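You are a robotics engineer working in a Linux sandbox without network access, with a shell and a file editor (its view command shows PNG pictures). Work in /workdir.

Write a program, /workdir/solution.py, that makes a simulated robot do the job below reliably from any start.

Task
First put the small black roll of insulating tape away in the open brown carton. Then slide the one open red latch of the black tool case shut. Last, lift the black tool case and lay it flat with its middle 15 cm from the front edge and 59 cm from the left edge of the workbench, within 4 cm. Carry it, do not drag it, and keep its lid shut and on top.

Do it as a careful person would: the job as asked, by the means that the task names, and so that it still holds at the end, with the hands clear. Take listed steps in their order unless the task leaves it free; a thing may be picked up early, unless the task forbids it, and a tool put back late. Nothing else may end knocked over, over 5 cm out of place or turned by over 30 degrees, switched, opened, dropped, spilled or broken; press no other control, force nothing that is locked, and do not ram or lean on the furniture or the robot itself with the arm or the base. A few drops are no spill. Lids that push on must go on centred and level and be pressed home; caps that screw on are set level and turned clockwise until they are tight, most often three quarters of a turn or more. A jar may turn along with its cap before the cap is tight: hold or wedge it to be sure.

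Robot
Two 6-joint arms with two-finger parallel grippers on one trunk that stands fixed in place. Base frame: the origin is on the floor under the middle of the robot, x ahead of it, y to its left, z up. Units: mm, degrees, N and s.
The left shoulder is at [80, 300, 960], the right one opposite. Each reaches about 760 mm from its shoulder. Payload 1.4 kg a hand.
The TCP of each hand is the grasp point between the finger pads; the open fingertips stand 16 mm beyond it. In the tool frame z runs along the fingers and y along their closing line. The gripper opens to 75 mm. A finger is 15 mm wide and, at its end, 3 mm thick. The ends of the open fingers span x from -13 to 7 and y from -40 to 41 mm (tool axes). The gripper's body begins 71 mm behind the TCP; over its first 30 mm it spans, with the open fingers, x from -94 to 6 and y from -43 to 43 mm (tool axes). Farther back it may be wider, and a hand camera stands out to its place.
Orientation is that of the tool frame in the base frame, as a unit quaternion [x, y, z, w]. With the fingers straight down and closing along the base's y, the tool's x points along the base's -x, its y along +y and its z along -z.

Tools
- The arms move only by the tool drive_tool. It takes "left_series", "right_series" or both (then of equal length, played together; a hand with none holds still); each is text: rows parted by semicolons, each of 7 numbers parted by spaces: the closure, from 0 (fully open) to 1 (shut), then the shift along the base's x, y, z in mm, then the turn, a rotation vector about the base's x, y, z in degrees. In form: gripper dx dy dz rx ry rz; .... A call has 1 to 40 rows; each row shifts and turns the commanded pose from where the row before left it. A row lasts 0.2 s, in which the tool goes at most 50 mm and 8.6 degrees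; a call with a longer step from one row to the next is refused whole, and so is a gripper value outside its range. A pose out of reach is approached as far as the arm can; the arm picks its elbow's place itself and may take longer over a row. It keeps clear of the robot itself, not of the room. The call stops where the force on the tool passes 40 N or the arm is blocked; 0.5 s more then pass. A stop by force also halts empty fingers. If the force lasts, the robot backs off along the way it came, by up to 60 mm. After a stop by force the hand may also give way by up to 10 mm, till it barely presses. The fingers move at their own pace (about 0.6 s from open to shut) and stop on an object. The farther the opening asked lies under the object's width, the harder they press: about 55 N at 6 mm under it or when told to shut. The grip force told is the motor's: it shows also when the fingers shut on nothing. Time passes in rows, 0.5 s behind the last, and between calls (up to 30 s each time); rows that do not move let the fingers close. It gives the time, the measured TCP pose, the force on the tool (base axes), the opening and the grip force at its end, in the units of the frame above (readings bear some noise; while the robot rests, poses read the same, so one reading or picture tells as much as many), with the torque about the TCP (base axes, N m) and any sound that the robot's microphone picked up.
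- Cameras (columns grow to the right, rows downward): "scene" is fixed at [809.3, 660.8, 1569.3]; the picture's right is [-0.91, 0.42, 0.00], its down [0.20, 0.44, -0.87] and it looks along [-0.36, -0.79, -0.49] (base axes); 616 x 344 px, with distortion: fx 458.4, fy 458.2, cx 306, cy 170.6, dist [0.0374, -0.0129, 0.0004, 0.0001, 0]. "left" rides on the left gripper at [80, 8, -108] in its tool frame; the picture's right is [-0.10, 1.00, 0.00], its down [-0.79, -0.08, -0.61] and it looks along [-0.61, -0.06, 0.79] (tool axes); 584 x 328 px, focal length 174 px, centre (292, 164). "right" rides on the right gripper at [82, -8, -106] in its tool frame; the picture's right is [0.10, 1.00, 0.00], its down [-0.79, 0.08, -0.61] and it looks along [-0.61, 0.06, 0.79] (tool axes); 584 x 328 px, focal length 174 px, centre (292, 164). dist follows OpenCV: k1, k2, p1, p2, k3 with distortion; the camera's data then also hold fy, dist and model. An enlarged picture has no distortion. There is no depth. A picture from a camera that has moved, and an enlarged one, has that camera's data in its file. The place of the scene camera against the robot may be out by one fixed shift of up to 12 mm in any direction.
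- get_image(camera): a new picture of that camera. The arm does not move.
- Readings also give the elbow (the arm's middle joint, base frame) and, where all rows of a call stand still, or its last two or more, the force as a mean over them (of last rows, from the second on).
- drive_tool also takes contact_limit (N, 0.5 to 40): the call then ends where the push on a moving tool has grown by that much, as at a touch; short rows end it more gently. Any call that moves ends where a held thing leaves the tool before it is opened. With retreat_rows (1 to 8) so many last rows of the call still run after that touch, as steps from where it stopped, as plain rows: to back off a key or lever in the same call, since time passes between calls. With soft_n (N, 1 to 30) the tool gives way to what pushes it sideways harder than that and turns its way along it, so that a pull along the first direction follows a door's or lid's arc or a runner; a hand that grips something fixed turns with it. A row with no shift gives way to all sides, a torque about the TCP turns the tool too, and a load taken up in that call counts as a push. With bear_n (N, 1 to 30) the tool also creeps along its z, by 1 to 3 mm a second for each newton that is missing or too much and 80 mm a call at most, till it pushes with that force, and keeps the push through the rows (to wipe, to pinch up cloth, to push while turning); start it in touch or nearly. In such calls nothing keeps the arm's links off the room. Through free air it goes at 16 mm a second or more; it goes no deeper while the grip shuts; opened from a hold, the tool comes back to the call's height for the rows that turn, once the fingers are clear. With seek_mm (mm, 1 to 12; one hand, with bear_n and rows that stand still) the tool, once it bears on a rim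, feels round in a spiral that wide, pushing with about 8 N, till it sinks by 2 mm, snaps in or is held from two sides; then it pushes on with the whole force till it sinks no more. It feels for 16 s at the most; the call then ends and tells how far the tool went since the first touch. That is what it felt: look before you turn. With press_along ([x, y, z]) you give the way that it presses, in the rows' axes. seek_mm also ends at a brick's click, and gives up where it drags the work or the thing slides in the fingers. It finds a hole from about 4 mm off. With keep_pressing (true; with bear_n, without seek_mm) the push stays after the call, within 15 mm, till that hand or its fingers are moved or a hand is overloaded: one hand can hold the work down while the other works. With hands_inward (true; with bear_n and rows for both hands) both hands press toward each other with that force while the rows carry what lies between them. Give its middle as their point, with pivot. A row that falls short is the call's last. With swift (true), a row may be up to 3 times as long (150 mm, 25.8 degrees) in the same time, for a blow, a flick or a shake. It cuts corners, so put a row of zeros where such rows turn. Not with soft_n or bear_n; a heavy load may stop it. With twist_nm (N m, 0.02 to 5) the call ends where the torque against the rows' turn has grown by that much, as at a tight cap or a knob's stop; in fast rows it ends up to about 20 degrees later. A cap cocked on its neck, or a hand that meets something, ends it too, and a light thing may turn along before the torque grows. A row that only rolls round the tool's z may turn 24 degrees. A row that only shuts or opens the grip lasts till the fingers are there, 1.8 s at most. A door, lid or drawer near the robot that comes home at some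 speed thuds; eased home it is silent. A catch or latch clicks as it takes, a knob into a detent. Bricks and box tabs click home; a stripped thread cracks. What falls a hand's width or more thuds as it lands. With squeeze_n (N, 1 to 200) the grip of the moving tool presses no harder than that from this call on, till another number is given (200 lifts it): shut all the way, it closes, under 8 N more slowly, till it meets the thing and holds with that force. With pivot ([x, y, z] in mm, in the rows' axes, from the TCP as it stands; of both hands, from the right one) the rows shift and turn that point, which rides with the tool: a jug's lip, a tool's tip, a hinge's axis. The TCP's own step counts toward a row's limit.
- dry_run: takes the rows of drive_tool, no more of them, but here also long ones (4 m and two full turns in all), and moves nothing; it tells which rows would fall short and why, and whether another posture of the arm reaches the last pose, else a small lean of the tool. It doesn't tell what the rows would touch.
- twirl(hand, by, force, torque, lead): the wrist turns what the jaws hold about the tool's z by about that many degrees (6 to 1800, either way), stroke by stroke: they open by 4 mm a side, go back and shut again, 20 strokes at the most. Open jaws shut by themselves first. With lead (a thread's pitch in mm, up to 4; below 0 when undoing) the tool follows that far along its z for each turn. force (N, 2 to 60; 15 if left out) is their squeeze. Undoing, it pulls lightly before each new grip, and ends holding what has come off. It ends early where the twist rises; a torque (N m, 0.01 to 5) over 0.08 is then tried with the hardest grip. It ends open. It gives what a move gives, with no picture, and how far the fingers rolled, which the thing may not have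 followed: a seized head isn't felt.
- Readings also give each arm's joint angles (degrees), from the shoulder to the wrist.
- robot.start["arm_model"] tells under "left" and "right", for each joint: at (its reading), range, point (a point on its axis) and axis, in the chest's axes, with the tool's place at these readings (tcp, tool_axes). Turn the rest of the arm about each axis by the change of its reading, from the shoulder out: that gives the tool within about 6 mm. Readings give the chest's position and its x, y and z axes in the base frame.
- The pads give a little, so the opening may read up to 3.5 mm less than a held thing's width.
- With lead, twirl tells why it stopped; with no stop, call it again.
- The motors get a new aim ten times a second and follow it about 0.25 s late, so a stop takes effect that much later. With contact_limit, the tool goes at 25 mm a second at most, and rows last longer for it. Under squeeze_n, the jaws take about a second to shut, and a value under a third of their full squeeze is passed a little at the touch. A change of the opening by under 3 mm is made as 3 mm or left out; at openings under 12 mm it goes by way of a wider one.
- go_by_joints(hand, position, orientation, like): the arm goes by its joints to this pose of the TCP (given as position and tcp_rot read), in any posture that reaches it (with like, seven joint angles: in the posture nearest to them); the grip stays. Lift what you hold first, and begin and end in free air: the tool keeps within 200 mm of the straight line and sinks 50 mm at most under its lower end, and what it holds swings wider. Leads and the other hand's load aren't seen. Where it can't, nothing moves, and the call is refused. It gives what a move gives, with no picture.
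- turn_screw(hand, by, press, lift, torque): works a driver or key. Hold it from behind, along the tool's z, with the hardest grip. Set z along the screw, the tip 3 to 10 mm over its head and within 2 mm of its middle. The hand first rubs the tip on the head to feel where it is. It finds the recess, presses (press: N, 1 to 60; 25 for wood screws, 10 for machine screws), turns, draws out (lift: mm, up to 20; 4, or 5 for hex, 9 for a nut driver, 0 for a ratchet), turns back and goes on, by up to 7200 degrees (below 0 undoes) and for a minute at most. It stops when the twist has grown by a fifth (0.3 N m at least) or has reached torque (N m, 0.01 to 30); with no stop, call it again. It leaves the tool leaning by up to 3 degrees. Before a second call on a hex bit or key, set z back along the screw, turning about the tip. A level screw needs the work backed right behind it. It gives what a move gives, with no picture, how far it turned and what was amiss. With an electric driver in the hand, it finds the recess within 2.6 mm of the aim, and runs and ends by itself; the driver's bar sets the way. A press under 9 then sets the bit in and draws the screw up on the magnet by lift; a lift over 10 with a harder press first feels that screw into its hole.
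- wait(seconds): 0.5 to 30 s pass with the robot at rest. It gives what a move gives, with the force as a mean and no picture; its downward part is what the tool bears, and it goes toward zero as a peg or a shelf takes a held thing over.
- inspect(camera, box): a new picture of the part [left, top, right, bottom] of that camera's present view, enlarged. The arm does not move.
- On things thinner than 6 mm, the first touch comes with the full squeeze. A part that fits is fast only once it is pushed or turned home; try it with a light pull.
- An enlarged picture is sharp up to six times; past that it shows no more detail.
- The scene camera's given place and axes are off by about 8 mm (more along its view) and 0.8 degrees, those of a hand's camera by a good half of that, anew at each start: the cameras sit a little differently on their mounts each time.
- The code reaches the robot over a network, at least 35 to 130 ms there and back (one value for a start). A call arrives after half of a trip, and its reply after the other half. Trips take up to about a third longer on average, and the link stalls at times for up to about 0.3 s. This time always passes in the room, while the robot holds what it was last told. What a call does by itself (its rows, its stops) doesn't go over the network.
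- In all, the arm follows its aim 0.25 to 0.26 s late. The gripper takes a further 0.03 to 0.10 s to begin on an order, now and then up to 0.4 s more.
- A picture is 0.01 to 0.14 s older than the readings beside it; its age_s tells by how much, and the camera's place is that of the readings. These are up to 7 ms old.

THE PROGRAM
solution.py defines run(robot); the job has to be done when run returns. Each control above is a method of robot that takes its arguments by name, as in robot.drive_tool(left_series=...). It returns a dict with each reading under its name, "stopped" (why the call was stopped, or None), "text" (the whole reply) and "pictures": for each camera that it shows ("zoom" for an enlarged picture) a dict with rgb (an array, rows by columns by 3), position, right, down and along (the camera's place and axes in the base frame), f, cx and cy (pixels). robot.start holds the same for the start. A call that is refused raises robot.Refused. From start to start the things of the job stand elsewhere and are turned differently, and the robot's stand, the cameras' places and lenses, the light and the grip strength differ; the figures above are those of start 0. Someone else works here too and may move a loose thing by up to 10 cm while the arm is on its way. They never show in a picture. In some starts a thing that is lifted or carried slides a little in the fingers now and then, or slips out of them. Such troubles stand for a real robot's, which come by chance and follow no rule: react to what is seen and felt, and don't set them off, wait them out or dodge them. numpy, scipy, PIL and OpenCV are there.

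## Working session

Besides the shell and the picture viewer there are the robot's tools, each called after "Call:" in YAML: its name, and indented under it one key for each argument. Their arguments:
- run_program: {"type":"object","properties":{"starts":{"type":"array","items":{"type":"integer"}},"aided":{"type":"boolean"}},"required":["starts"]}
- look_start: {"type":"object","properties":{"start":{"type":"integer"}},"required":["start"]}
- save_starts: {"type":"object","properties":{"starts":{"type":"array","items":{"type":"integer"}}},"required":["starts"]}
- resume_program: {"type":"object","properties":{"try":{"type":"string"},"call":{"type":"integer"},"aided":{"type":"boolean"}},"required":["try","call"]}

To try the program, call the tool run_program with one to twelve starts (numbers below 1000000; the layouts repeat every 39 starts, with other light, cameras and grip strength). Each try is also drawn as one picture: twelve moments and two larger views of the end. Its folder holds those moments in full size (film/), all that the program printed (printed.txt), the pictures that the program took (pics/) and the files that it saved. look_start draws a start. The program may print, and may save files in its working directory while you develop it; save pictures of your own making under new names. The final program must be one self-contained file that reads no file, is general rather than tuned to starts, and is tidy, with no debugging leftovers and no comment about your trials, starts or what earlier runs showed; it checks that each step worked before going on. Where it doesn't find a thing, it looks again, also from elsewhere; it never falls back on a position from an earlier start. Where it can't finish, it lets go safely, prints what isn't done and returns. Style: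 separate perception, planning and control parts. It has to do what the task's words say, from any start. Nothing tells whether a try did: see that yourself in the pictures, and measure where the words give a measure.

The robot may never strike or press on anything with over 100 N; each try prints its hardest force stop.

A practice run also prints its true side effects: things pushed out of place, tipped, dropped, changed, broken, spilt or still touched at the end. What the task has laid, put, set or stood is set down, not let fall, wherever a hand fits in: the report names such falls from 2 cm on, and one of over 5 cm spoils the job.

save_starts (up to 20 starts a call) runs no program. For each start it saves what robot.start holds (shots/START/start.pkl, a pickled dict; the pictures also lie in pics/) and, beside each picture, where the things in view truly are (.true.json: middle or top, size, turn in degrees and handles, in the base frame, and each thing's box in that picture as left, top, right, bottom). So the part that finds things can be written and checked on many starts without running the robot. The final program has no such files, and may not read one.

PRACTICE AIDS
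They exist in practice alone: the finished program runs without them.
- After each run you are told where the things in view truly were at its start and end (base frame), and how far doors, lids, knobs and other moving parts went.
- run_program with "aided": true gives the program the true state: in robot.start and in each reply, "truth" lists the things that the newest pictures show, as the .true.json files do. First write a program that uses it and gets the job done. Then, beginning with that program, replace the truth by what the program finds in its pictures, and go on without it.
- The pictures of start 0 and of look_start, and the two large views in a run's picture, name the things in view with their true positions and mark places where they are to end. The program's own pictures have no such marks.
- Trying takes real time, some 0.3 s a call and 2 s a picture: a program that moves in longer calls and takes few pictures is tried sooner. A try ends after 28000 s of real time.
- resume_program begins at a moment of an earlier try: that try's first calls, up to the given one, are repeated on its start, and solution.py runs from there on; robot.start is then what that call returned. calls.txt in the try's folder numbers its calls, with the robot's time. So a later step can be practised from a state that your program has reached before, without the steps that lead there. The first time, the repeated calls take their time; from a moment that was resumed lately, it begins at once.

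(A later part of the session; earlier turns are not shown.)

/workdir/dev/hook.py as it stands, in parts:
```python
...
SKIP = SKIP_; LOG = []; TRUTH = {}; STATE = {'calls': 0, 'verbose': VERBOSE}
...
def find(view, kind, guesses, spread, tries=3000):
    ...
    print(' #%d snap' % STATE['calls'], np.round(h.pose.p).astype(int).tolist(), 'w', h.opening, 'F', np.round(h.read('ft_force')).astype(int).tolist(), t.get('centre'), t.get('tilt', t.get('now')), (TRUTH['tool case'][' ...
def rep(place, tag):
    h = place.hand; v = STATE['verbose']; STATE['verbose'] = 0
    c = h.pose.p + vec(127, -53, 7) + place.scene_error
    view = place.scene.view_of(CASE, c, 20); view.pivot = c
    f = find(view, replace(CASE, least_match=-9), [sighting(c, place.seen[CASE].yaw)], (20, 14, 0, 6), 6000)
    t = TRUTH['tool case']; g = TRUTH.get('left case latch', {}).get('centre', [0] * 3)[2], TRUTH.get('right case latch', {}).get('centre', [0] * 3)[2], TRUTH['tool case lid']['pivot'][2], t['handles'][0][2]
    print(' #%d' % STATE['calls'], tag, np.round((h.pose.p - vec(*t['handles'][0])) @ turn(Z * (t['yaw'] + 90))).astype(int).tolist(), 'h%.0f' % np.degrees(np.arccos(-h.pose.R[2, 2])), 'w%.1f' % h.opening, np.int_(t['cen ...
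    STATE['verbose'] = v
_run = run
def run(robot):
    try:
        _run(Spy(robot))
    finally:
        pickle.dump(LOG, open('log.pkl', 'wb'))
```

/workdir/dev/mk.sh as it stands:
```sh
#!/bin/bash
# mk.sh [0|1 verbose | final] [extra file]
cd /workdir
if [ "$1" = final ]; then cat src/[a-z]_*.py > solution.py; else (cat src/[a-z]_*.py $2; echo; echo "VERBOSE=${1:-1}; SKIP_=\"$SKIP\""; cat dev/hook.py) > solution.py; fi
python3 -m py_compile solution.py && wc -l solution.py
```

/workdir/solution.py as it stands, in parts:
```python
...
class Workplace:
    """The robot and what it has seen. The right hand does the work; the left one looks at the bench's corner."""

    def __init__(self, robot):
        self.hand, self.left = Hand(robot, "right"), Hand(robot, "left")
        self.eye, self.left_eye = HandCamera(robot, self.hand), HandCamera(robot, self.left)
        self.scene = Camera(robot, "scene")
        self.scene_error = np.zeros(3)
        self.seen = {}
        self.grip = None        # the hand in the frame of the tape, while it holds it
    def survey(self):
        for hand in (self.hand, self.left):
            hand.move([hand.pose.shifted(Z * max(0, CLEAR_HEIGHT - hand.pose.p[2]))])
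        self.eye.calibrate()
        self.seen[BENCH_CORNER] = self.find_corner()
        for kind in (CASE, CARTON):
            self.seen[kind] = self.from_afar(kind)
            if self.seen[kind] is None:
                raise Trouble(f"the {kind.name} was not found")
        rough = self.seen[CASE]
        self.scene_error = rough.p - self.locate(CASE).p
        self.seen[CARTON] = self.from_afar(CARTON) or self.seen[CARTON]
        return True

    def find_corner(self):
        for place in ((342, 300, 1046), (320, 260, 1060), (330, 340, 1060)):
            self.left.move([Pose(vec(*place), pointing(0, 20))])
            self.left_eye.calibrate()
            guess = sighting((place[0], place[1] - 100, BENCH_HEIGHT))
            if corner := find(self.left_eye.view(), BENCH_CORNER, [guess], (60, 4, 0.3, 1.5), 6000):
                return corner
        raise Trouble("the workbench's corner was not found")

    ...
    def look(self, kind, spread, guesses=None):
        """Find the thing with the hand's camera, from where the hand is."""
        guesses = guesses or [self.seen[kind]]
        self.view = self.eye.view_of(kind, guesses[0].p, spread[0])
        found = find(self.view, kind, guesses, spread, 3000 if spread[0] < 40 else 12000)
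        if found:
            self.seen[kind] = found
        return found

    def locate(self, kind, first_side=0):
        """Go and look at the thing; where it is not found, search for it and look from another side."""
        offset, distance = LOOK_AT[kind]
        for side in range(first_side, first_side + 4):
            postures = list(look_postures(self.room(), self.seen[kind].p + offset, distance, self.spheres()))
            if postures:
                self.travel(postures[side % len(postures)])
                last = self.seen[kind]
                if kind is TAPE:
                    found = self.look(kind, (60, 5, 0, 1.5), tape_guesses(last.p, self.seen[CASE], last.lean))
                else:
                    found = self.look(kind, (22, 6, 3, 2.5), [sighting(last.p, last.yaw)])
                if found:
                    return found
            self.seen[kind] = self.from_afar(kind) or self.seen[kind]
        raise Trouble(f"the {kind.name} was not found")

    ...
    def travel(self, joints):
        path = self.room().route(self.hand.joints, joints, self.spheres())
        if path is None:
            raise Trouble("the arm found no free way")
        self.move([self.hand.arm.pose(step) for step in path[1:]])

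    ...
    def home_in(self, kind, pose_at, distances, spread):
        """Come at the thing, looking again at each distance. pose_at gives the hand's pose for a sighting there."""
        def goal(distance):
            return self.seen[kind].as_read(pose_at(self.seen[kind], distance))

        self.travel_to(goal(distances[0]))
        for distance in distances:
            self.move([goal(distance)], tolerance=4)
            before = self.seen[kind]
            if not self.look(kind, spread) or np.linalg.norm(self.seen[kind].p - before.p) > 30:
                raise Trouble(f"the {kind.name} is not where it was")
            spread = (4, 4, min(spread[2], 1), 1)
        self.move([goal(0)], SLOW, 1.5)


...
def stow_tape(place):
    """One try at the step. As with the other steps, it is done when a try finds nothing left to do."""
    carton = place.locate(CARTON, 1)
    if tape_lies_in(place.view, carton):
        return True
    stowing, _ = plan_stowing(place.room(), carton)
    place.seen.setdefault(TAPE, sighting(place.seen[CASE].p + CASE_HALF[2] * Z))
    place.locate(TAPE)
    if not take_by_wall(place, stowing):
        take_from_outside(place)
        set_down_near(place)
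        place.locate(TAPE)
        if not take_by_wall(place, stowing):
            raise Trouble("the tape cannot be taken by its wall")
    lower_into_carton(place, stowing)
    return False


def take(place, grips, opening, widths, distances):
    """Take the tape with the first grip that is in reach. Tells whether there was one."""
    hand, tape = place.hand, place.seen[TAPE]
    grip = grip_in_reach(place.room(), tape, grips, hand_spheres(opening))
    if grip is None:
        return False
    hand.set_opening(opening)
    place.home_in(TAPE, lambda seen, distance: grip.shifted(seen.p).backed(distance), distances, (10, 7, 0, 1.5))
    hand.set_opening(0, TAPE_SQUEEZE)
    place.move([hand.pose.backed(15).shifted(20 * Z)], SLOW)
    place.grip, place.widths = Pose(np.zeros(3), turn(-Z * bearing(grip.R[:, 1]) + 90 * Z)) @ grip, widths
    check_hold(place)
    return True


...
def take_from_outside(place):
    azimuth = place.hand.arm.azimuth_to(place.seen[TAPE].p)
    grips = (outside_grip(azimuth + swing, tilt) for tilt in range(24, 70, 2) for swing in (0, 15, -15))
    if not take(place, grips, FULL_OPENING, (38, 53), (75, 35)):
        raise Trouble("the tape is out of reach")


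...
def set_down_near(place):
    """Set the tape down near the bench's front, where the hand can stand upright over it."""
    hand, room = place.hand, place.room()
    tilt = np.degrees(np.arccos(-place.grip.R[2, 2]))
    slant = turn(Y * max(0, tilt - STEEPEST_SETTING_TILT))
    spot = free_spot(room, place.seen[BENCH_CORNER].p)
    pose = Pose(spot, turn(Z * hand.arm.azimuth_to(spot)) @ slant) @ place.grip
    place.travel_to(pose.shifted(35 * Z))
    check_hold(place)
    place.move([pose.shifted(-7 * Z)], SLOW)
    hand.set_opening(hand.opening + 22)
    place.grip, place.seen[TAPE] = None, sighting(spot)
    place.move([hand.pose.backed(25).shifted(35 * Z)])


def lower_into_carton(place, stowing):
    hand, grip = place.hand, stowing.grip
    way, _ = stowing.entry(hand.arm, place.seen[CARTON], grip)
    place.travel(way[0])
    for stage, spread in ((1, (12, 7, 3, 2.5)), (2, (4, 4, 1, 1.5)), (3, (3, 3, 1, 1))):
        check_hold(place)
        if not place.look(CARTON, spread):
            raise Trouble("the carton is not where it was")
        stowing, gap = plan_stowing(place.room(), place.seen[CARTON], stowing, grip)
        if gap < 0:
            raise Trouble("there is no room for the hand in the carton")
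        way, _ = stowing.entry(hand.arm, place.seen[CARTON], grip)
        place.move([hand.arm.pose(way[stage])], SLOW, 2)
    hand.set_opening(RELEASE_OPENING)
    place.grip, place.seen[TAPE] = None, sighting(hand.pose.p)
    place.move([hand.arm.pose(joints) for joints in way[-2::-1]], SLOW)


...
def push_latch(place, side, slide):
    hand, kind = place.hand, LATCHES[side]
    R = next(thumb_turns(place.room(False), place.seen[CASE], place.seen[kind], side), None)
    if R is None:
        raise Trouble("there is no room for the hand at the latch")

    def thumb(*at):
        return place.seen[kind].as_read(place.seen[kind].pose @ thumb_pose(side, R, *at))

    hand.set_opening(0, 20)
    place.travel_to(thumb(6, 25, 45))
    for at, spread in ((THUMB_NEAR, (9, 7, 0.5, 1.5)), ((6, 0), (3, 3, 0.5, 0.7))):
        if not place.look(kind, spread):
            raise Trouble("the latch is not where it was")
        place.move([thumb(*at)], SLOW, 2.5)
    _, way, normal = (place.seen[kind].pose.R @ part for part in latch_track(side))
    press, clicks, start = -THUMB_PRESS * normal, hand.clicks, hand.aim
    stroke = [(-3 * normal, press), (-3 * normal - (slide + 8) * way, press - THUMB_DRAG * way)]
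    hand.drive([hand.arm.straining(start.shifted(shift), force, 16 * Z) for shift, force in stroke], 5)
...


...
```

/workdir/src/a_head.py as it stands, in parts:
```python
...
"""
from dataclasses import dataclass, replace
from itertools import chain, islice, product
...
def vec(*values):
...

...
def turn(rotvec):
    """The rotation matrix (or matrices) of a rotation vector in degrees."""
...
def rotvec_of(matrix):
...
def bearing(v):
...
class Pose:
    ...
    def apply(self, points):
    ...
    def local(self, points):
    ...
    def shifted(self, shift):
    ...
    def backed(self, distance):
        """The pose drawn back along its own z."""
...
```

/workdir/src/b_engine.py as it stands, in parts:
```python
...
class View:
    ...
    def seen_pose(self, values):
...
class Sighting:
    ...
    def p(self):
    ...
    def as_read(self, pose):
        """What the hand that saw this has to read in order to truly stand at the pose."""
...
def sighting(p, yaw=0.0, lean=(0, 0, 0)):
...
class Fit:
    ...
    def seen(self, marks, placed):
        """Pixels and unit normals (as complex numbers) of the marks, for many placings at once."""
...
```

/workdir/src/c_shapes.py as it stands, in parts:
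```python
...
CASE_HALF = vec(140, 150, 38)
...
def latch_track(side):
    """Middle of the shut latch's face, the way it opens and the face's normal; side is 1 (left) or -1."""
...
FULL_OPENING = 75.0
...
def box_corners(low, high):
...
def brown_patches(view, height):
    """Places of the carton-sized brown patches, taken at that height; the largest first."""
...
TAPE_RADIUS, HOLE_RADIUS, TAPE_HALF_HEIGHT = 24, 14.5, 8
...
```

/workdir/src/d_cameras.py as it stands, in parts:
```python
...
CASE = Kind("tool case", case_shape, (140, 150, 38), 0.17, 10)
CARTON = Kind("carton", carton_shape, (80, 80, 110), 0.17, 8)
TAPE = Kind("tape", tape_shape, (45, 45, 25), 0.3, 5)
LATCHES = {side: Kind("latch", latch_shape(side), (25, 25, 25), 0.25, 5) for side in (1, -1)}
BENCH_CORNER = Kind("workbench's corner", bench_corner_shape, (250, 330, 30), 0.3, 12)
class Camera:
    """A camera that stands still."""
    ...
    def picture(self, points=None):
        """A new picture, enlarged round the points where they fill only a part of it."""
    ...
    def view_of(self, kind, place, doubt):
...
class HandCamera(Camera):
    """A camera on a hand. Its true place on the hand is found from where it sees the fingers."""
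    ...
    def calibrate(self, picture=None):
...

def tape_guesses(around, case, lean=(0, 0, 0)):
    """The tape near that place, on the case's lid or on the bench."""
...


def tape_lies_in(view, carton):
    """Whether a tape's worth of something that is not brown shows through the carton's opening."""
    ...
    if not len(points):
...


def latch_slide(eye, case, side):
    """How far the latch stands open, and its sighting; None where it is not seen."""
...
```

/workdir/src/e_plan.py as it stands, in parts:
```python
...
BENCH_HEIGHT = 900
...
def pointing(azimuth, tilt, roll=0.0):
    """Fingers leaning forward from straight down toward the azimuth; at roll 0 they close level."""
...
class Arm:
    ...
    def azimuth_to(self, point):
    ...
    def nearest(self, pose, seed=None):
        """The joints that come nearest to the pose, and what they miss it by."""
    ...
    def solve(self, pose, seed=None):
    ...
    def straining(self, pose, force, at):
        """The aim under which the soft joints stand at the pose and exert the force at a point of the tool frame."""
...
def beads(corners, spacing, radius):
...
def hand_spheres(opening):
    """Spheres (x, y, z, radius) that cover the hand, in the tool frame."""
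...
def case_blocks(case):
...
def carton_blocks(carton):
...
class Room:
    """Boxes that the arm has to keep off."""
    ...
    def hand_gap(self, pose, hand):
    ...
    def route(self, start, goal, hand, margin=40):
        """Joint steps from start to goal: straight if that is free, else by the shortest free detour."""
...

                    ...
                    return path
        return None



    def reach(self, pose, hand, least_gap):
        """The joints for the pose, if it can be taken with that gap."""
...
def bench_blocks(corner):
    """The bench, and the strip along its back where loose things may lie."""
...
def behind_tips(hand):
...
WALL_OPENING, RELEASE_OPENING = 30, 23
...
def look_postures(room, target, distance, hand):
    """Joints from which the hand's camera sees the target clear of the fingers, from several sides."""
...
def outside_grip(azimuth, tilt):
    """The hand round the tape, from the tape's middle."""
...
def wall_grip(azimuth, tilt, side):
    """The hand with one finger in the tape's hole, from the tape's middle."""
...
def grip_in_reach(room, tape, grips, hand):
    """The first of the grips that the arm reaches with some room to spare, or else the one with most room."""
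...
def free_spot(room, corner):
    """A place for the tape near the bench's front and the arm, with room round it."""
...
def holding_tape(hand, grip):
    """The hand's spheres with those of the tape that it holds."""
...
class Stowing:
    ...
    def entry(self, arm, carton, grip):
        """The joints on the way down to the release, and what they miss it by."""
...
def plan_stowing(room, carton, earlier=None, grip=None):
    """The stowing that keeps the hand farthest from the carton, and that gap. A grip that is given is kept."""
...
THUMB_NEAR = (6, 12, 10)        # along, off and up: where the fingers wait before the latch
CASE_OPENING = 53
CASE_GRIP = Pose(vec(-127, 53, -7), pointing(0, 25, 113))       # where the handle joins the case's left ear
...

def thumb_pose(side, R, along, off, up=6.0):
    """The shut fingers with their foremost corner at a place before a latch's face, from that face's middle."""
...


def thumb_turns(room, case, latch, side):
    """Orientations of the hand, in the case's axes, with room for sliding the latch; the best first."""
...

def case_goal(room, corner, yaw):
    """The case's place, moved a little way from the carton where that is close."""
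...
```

```bash
cd /workdir; cat > src/g_control.py <<'E'
# ======================================================================================================
# Control
# ======================================================================================================
FAST, SLOW = 36, 10         # mm a row; a row turns by a fifth as many degrees at the most
MOST_ROWS = 40
FREE_LAG = 25               # with more lag behind its aim, the hand is held up by something
FULL_SQUEEZE = 200


class Trouble(Exception):
    """A step did not go as planned."""


class Hand:
    """One arm with its gripper. The soft joints come to rest off the aim, so the aim is kept apart from the pose."""

    def __init__(self, robot, side):
        self.robot, self.side, self.arm = robot, side, Arm(robot.start, side)
        self.reading = robot.start
        self.aim, self.closure, self.clicks = self.pose, 0.0, 0

    def read(self, name):
        return np.array(self.reading[f"{self.side}_{name}"], float)

    @property
    def pose(self):
        return Pose(self.read("position"), Rotation.from_quat(self.read("tcp_rot")).as_matrix())

    @property
    def joints(self):
        return self.read("joint angles")[self.arm.used]

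    @property
    def opening(self):
        return float(self.read("gripper_width"))

    @property
    def stopped(self):
        return self.reading.get("stopped")

    def drive(self, aims, speed=FAST, **options):
        """Lead the aim through these poses. Tells whether the arm went all the way."""
        rows = []
        for last, aim in zip([self.aim, *aims], aims):
            step = np.append(aim.p - last.p, rotvec_of(aim.R @ last.R.T))
            count = int(max(np.linalg.norm(step[:3]), 5 * np.linalg.norm(step[3:])) / speed) + 1
            rows += [" ".join(f"{value:.3f}" for value in (self.closure, *step / count))] * count
        for first in range(0, len(rows), MOST_ROWS):
            series = {f"{self.side}_series": "; ".join(rows[first:first + MOST_ROWS])}
            self.reading = self.robot.drive_tool(**series, **options)
            self.clicks += "click" in str(self.reading.get("heard"))
            if self.stopped or any("out of reach" in key for key in self.reading):
                self.aim = self.pose
                return False
        self.aim = aims[-1]
        return True

    def aims_for(self, poses):
        """The aims that lie off these poses as the present aim lies off the present pose."""
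        pose = self.pose
        return [Pose(target.p + self.aim.p - pose.p, target.R @ pose.R.T @ self.aim.R) for target in poses]

    def move(self, poses, speed=FAST, tolerance=8.0, most_lag=np.inf):
        """Go through the poses, and make up for what the joints leave of the last one."""
        for _ in range(4):
            if not self.drive(self.aims_for(poses), speed) and self.stopped:
                raise Trouble(f"the arm was {self.stopped}")
            poses = poses[-1:]
            miss = np.append(poses[0].p - self.pose.p, rotvec_of(poses[0].R @ self.pose.R.T))
            if np.linalg.norm(miss) < tolerance:
                return
            if np.linalg.norm(self.aim.p - self.pose.p) > most_lag:
                raise Trouble("something holds the hand up")

    def set_opening(self, opening, squeeze=FULL_SQUEEZE):
        self.closure = float(np.clip(1 - opening / FULL_OPENING, 0, 1))
        for _ in range(3):
            if self.drive([self.aim] * 4, squeeze_n=squeeze):
                break


E
cat > src/h_job.py <<'E'
# ======================================================================================================
# The job: finding things and getting about
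# ======================================================================================================
TRIES = 7
CLEAR_HEIGHT = 1000
LOOK_AT = {CARTON: (vec(0, 0, 50), 280), CASE: (vec(-70, 0, 20), 320), TAPE: (vec(0, 0, 0), 260)}


class Workplace:
    """The robot and what it has seen. The right hand does the work; the left one looks at the bench's corner."""

    def __init__(self, robot):
        self.robot = robot
        self.hand, self.left = Hand(robot, "right"), Hand(robot, "left")
        self.eye, self.left_eye = HandCamera(robot, self.hand), HandCamera(robot, self.left)
        self.scene = Camera(robot, "scene")
        self.scene_error = np.zeros(3)
        self.seen = {}
        self.view = None        # the one in which the hand's camera last looked for a thing
        self.trail = []         # the hand's poses since it left free air
        self.grip = None        # the hand in the frame of the tape, while it holds it

    @contextmanager
    def attempt(self):
        """Where what is tried goes wrong, say so and back out of it."""
        try:
            yield
        except (Trouble, self.robot.Refused) as trouble:
            print(f"Setback: {trouble}.")
            with suppress(Trouble, self.robot.Refused):
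                self.retreat()
            self.hand.aim = self.hand.pose

    def find_corner(self):
        for place in ((342, 300, 1046), (320, 260, 1060), (330, 340, 1060)):
            self.left.move([Pose(vec(*place), pointing(0, 20))])
            self.left_eye.calibrate()
            guess = sighting((place[0], place[1] - 100, BENCH_HEIGHT))
            if corner := find(self.left_eye.view(), BENCH_CORNER, [guess], (60, 4, 0.3, 1.5), 6000):
                self.seen[BENCH_CORNER] = corner
                return
        raise Trouble("the workbench's corner was not found")

    def look_from_afar(self, kind):
        """Search for the thing with the scene camera. Tells whether it was found."""
        corner = self.seen[BENCH_CORNER].p + self.scene_error
        last = [self.seen[kind].p + self.scene_error] if kind in self.seen else []
        if kind is CARTON:
            found = search_carton(self.scene, corner)
        elif kind is CASE:
            found = search_case(self.scene, corner, last)
        else:
            found = search_tape(self.scene, last[0], self.seen[CASE].p[2] + self.scene_error[2])
        if found:
            self.seen[kind] = sighting(found.p - self.scene_error, found.yaw)
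        return found is not None

    def look(self, kind, spread, guesses=None):
        """Find the thing with the hand's camera, from where the hand is."""
        guesses = guesses or [self.seen[kind]]
        self.view = self.eye.view_of(kind, guesses[0].p, spread[0])
        found = find(self.view, kind, guesses, spread, 3000 if spread[0] < 40 else 12000)
        if found:
            self.seen[kind] = found
        return found

    def confirm(self, kind, spread):
        """Look again at a thing that the hand is coming close to."""
        before = self.seen[kind]
        if not self.look(kind, spread) or np.linalg.norm(self.seen[kind].p - before.p) > 30:
            raise Trouble(f"the {kind.name} is not where it was")

    def locate(self, kind, first_side=0):
        """Go and look at the thing; where it is not found, search for it and look from another side."""
        offset, distance = LOOK_AT[kind]
        for side in range(first_side, first_side + 4):
            postures = list(look_postures(self.room(), self.seen[kind].p + offset, distance, self.spheres()))
            if postures:
                self.travel(postures[side % len(postures)])
                last = self.seen[kind]
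                if kind is TAPE:
                    found = self.look(kind, (60, 5, 0, 1.5), tape_guesses(last.p, self.seen[CASE].p[2], last.lean))
                else:
                    found = self.look(kind, (22, 6, 3, 2.5), [sighting(last.p, last.yaw)])
                if found:
                    return found
            self.look_from_afar(kind)
        raise Trouble(f"the {kind.name} was not found")

    def room(self, with_case=True):
        blocks = bench_blocks(self.seen[BENCH_CORNER].p) + carton_blocks(self.seen[CARTON].pose)
        return Room(self.hand.arm, blocks + (case_blocks(self.seen[CASE].pose) if with_case else []))

    def spheres(self):
        hand = hand_spheres(self.hand.opening)
        return holding_tape(hand, self.grip) if self.grip else hand

    def travel(self, joints):
        """Go through free air."""
        path = self.room().route(self.hand.joints, joints, self.spheres())
        if path is None:
            raise Trouble("the arm found no free way")
        self.trail = []
        self.hand.move([self.hand.arm.pose(step) for step in path[1:]])

    def travel_to(self, pose):
        self.travel(self.hand.arm.nearest(pose)[0])

    def advance(self, pose, tolerance):
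        """Go on slowly, close to things."""
        self.trail.append(self.hand.pose)
        self.hand.move([pose], SLOW, tolerance, FREE_LAG)

    def retreat(self):
        """Go back into free air the way the hand came."""
        trail, self.trail = self.trail, []
        if trail:
            self.hand.move(trail[::-1], 1.5 * SLOW)

    def home_in(self, kind, pose_at, distances, spread):
        """Come at the thing, looking again at each distance. pose_at gives the hand's pose for a sighting there."""
        def goal(distance):
            return self.seen[kind].as_read(pose_at(self.seen[kind], distance))

        self.travel_to(goal(distances[0]))
        for distance in distances[1:]:
            self.confirm(kind, spread)
            self.advance(goal(distance), 3 if distance else 1.5)
            spread = (4, 4, min(spread[2], 1), 1)


def survey(place):
    for _ in range(3):
        with place.attempt():
            for hand in (place.hand, place.left):
                hand.move([hand.pose.shifted(Z * max(0, CLEAR_HEIGHT - hand.pose.p[2]))])
            place.eye.calibrate()
            place.find_corner()
            for kind in (CASE, CARTON):
                if not place.look_from_afar(kind):
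                    raise Trouble(f"the {kind.name} was not found")
            rough = place.seen[CASE]
            place.scene_error = place.scene_error + rough.p - place.locate(CASE).p
            place.look_from_afar(CARTON)
            return True
    return False


# ======================================================================================================
# The job: the tape
# ======================================================================================================
TAPE_SQUEEZE = 25
STEEPEST_SETTING_TILT = 46      # with more, the hand's camera would meet the bench


def stow_tape(place):
    for _ in range(TRIES):
        with place.attempt():
            if place.grip:
                place.look_from_afar(CARTON)
                set_down_near(place)
            carton = place.locate(CARTON, 1)
            if TAPE in place.seen and tape_lies_in(place.view, carton):
                return True
            stowing, _ = plan_stowing(place.room(), carton)
            place.seen.setdefault(TAPE, sighting(place.seen[CASE].p + CASE_HALF[2] * Z))
            place.locate(TAPE)
            if not take_by_wall(place, stowing):
                take_from_outside(place)
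                set_down_near(place)
                place.locate(TAPE)
                if not take_by_wall(place, stowing):
                    raise Trouble("the tape cannot be taken by its wall")
            lower_into_carton(place, stowing)
    if place.grip:
        with place.attempt():
            set_down_near(place)
    return False


def take(place, grips, opening, widths, distances):
    """Take the tape with the first grip that is in reach. Tells whether there was one."""
    hand, tape = place.hand, place.seen[TAPE]
    grip = grip_in_reach(place.room(), tape, grips, hand_spheres(opening))
    if grip is None:
        return False
    hand.set_opening(opening)
    place.home_in(TAPE, lambda seen, distance: grip.shifted(seen.p).backed(distance), distances, (10, 7, 0, 1.5))
    hand.set_opening(0, TAPE_SQUEEZE)
    if not widths[0] < hand.opening < widths[1]:
        hand.set_opening(opening)
        raise Trouble("the fingers missed the tape")
    place.grip = Pose(np.zeros(3), turn(-Z * bearing(grip.R[:, 1]) + 90 * Z)) @ grip
    place.trail = [hand.pose.backed(15).shifted(20 * Z)]
    place.retreat()
    return True


def check_hold(place):
    if place.hand.opening < 5:
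        place.grip, place.seen[TAPE] = None, sighting((*place.hand.pose.p[:2], BENCH_HEIGHT))
        raise Trouble("the tape has left the fingers")


def take_from_outside(place):
    azimuth = place.hand.arm.azimuth_to(place.seen[TAPE].p)
    grips = (outside_grip(azimuth + swing, tilt) for tilt in range(24, 70, 2) for swing in (0, 15, -15))
    if not take(place, grips, FULL_OPENING, (38, 53), (75, 35, 0)):
        raise Trouble("the tape is out of reach")


def take_by_wall(place, stowing):
    azimuth = place.hand.arm.azimuth_to(place.seen[TAPE].p)
    grips = (wall_grip(azimuth + swing, stowing.values[0], stowing.side) for swing in (0, 25, -25, 50, -50))
    return take(place, grips, WALL_OPENING, (7, 19), (60, 26, 0))


def set_down_near(place):
    """Set the tape down near the bench's front, where the hand can stand upright over it."""
    hand = place.hand
    check_hold(place)
    tilt = np.degrees(np.arccos(-place.grip.R[2, 2]))
    slant = turn(Y * max(0, tilt - STEEPEST_SETTING_TILT))
    spot = free_spot(place.room(), place.seen[BENCH_CORNER].p)
    pose = Pose(spot, turn(Z * hand.arm.azimuth_to(spot)) @ slant) @ place.grip
    place.travel_to(pose.shifted(35 * Z))
    check_hold(place)
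    hand.move([pose.shifted(-7 * Z)], SLOW)
    hand.set_opening(hand.opening + 22)
    place.grip, place.seen[TAPE] = None, sighting(spot)
    hand.move([hand.pose.backed(25).shifted(35 * Z)])


def lower_into_carton(place, stowing):
    hand, grip = place.hand, stowing.grip
    check_hold(place)
    way, _ = stowing.entry(hand.arm, place.seen[CARTON], grip)
    place.travel(way[0])
    for stage, spread in ((1, (12, 7, 3, 2.5)), (2, (4, 4, 1, 1.5)), (3, (3, 3, 1, 1))):
        check_hold(place)
        place.confirm(CARTON, spread)
        stowing, gap = plan_stowing(place.room(), place.seen[CARTON], stowing, grip)
        if gap < 0:
            raise Trouble("there is no room for the hand in the carton")
        way, _ = stowing.entry(hand.arm, place.seen[CARTON], grip)
        place.advance(hand.arm.pose(way[stage]), 2)
    hand.set_opening(RELEASE_OPENING)
    place.grip, place.seen[TAPE] = None, sighting(hand.pose.p)
    place.retreat()


# ======================================================================================================
# The job: the latch
# ======================================================================================================
THUMB_PRESS, THUMB_DRAG = 4.5, 3.5      # N, into the latch's face and along it


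def shut_latch(place):
    sides, viewpoint, press = (1, -1), 0, THUMB_PRESS
    for _ in range(TRIES):
        with place.attempt():
            case = place.locate(CASE, viewpoint)
            found = {side: seen for side in sides if (seen := latch_slide(place.eye, case, side))}
            side = max(found, key=lambda side: found[side][0], default=None)
            if side and found[side][0] > (8 if place.hand.clicks or len(sides) > 1 else 3):
                sides, (slide, place.seen[LATCHES[side]]) = (side,), found[side]
                push_latch(place, side, slide, press)
                press = min(press + 1, 7.5)
            elif len(found) == len(sides):
                return True
            else:
                viewpoint += 2
    return False


def push_latch(place, side, slide, press):
    """Slide the latch by friction, as with a thumb."""
    hand, kind = place.hand, LATCHES[side]
    R = next(thumb_turns(place.room(False), place.seen[CASE], place.seen[kind], side), None)
    if R is None:
        raise Trouble("there is no room for the hand at the latch")

    def thumb(*at):
        return place.seen[kind].as_read(place.seen[kind].pose @ thumb_pose(side, R, *at))

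    hand.set_opening(0, 20)
    place.travel_to(thumb(6, 25, 45))
    for at, spread in ((THUMB_NEAR, (9, 7, 0.5, 1.5)), ((6, 0), (3, 3, 0.5, 0.7))):
        place.confirm(kind, spread)
        place.advance(thumb(*at), 2.5)
    _, way, normal = (place.seen[kind].pose.R @ part for part in latch_track(side))
    start = hand.aim
    stroke = [(-3 * normal, -press * normal), (-3 * normal - (slide + 8) * way, -press * normal - THUMB_DRAG * way)]
    hand.drive([hand.arm.straining(start.shifted(shift), force, 16 * Z) for shift, force in stroke], SLOW / 2)
    hand.drive([start.shifted(hand.pose.p - start.p + 8 * normal)])
    place.trail = [thumb(-10, 25, 45)]
    place.retreat()


# ======================================================================================================
# The job: the case
# ======================================================================================================
CASE_WEIGHT = 9.3
EAR_PUSH = 28           # how far the aim goes toward the ear, for the finger to lie against it
CLOSE_ENOUGH = 20


def move_case(place):
    for attempt in range(TRIES):
        with place.attempt():
            case = place.locate(CASE, 1 - attempt % 2)
            goal = case_goal(place.room(False), place.seen[BENCH_CORNER].p)
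            if np.linalg.norm((case.p - goal)[:2]) < CLOSE_ENOUGH:
                return True
            try:
                take_case(place)
                carry_case(place, goal)
            finally:
                let_go_of_case(place)
    return False


def take_case(place):
    """Pinch the handle with a finger against the ear. The tall ear keeps the case from swinging down."""
    hand = place.hand
    tilt = least_tilt(hand.arm, place.seen[CASE], place.seen[CASE].pose, HANDLE_ROOT)
    hand.set_opening(CASE_OPENING)
    place.home_in(CASE, lambda seen, height: seen.pose @ raised(case_grip(HANDLE_ROOT, tilt), height),
                  (95, 65, 0), (10, 7, 2, 2))
    hand.drive([hand.aim.shifted(EAR_PUSH * place.seen[CASE].pose.R[:, 1])], SLOW)
    place.trail = []


def carry_case(place, goal):
    hand, case = place.hand, place.seen[CASE]
    held_at, middle = case.pose.local(hand.pose.p), hand.pose.local(case.p)

    def holding(station, height):
        at = held_at + height * Z
        return case.as_read(station @ case_grip(at, least_tilt(hand.arm, case, station, at)))

    def bearing_it(pose):
        return hand.arm.straining(pose, CASE_WEIGHT * Z, middle)

    for squeeze in (15, FULL_SQUEEZE):
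        hand.set_opening(0, squeeze)
    rep(place, 'shut')
    if not 17 < hand.opening < 27:
        raise Trouble("the fingers missed the handle")
    stations = carry_stations(case, goal)
    if not hand.drive([bearing_it(holding(*stop)) for stop in ((case.pose, 0), stations[0])], 2 * SLOW):
        raise Trouble("the case could not be lifted")
    for station, height in stations:
        hand.move([holding(station, height)], 1.5 * SLOW)
        place.seen[CASE] = sighting(station.p, bearing(station.R[:, 0]))
        clearance = clearance_of_held_case(place.eye, case, station.shifted(height * Z))
        rep(place, 'cl%.0f' % clearance)
        if clearance < 4:
            break
    rest = holding(station, 0)
    hand.drive([bearing_it(rest), rest], 1.5 * SLOW)
    rep(place, 'down')
    if clearance < 4:
        raise Trouble("the case sags in the fingers")


def let_go_of_case(place):
    hand = place.hand
    if not place.trail and hand.pose.p[2] < CLEAR_HEIGHT:
        hand.set_opening(CASE_OPENING)
        free = hand.pose.shifted(-7 * place.seen[CASE].pose.R[:, 1])
        place.trail = [raised(free, 95), free]
    place.retreat()


STEPS = ((survey, "finding the things"), (stow_tape, "putting the tape in the carton"),
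         (shut_latch, "shutting the latch"), (move_case, "carrying the case to its place"))


def run(robot):
    place = Workplace(robot)
    for index, (step, _) in enumerate(STEPS):
        if not step(place):
            print("Not done:", "; ".join(words for _, words in STEPS[index:]))
            return
    print("Done.")
E
python3 - <<'E'
s=open('src/a_head.py').read()
s=s.replace("from dataclasses import","from contextlib import contextmanager, suppress\nfrom dataclasses import")
open('src/a_head.py','w').write(s)

s=open('src/e_plan.py').read()
a=s.index("CASE_OPENING = 53"); b=s.index("def thumb_pose")
s=s[:a]+'''CASE_OPENING = 44
HANDLE_ROOT = vec(-125, 36, -14)        # where the fingers go down, a little way from the case's left ear
LEVEL_TILT, HANDLE_ROLL = 6, 102        # the hand with its pads flat on the handle
LIFT_HEIGHT, CARRY_HEIGHT, CARRY_STRIDE = 22, 32, 42
GOAL = vec(150, -590, CASE_HALF[2])     # from the bench's front left corner


'''+s[b:]
a=s.index("def case_goal")
s=s[:a]+'''def case_grip(at, tilt):
    return Pose(at, pointing(0, tilt, HANDLE_ROLL))


def raised(pose, height):
    """The pose higher up, where the arm only reaches with the fingers leaning forward."""
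    return Pose(pose.p + height * vec(-0.15, 0, 1), turn(-0.16 * height * Y) @ pose.R)


def least_tilt(arm, case, station, at):
    """The tilt nearest to level with which the arm reaches a point of the case when that stands at the station."""
    tilts = range(LEVEL_TILT, LEVEL_TILT + 20)
    return next((tilt for tilt in tilts if arm.solve(case.as_read(station @ case_grip(at, tilt))) is not None),
                tilts[-1])


def case_goal(room, corner):
    """The case's place, moved a little way from the carton where that is close."""
    rim = [(-141, 68), (-91, 150), (140, 150)]
    case = np.vstack([beads([(x, y, z) for x, y in rim], 10, 0) for z in (-30, 0, 30, 70)])
    hand, grip = hand_spheres(CASE_OPENING), case_grip(HANDLE_ROOT + 10 * Y, LEVEL_TILT)
    for shift in (0, 6, 12, 18):
        goal = Pose(corner + GOAL - shift * Y, np.eye(3))
        if min(room.hand_gap(goal, case), room.hand_gap(goal @ grip, behind_tips(hand))) > 22:
            break
    return goal.p


def carry_stations(case, goal):
    """The poses on the bench that the case passes over, each with its height above it. It ends square."""
    shift = (goal - case.p) * vec(1, 1, 0)
    shares = np.linspace(0, 1, 2 + int(np.linalg.norm(shift) / CARRY_STRIDE))
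    return [(Pose(case.p + share * shift, turn(Z * case.yaw * (1 - share))), CARRY_HEIGHT if share else LIFT_HEIGHT)
            for share in shares]


'''
s=s.replace("        return None\n\n\n\n    def reach","        return None\n\n    def reach")
open('src/e_plan.py','w').write(s)

s=open('src/d_cameras.py').read()
a=s.index("def tape_guesses"); b=s.index("def tape_lies_in")
s=s[:a]+'''def tape_guesses(around, case_height, lean=(0, 0, 0)):
    """The tape near that place, on the case's lid or on the bench."""
    return [sighting((*around[:2], case_height + level + TAPE_HALF_HEIGHT), 0, lean)
            for level in (CASE_HALF[2], -CASE_HALF[2])]


def search(camera, kind, places, guesses_at, spread, tries, sure):
    """Look closely at one place after the other, till a sighting is sure. Gives the best one, or None."""
    best = None
    for place in places:
        found = find(camera.view_of(kind, place, spread[0]), kind, guesses_at(place), spread, tries)
        if found and (best is None or found.match > best.match):
            best = found
        if best and best.match > sure:
            break
    return best


def search_case(camera, corner, first_places):
    grid = [corner + vec(x, y, CASE_HALF[2]) for y in (-600, -750, -450, -900) for x in (300, 180)]
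    return search(camera, CASE, first_places + grid, lambda place: [sighting(place, yaw) for yaw in (0, -25, 25)],
                  (45, 4, 8, 0.3), 6000, 0.3)


def search_tape(camera, around, case_height):
    grid = [around + vec(x, y, 0) for x, y in product((0, -170, 170), repeat=2)]
    return search(camera, replace(TAPE, least_match=0.35), grid, lambda place: tape_guesses(place, case_height),
                  (70, 3, 0, 0.3), 15000, 0.45)


def search_carton(camera, corner):
    view = camera.view()
    places = [place for place in brown_patches(view, corner[2] + 50)
              if -60 < place[0] - corner[0] < 660 and place[1] < corner[1] + 60]
    guesses = [sighting((*place[:2], corner[2]), yaw) for place in places[:3] for yaw in range(0, 360, 20)]
    return find(view, CARTON, guesses, (20, 3, 8, 0.3), 200) if guesses else None


'''+s[b:]
s=s.rstrip('\n')+'''


def clearance_of_held_case(eye, lying, expected):
    """How far the held case's lowest corner is above where it lay; 0 where the case is not seen."""
    view = eye.view()
    guess = sighting(expected.p, bearing(expected.R[:, 0]), lying.lean)
    found = find(view, CASE, [guess], (5, 7, 0.5, 5), 6000)
    if found is None:
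        return 0.0
    held = view.seen_pose(np.append(found.values[:4], found.lean - lying.lean))
    return held.apply(box_corners((-115, -140, -38), (130, 140, -38)))[:, 2].min() - (lying.p[2] - 38)


'''
open('src/d_cameras.py','w').write(s)

s=open('dev/hook.py').read()
a=s.index("def rep("); b=s.index("_run = run")
s=s[:a]+'''def rep(place, tag):
    h = place.hand
    if not TRUTH: return
    place.scene.picture(h.pose.p + vec(127, -43, 7) + place.scene_error + box_corners(-vec(190, 190, 50), vec(190, 190, 50)))
    t = TRUTH['tool case']; g = TRUTH.get('left case latch', {}).get('centre', [0] * 3)[2], TRUTH['tool case lid']['pivot'][2], t['handles'][0][2]
    print(' #%d' % STATE['calls'], tag, *np.round((h.pose.p - vec(*t['handles'][0])) @ turn(Z * (t['yaw'] + 90))).astype(int), 'h%.0f' % np.degrees(np.arccos(-h.pose.R[2, 2])), 'w%.1f' % h.opening, *np.int_(t['centre']), 'y%d t%d' % (t['yaw'] + 90, t['tilt']), 'BF', *(np.int_(g) - 938)[1:], 'lag%.0f' % (h.arm.nearest(h.aim, h.joints)[0] - h.joints)[3])
'''+s[b:]
s=s.replace("def run(robot):\n    try:","STEPS = [s for s in STEPS if s[0].__name__ not in SKIP]\ndef run(robot):\n    try:")
open('dev/hook.py','w').write(s)
E
dev/mk.sh 0
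```

```text
1579 solution.py
```

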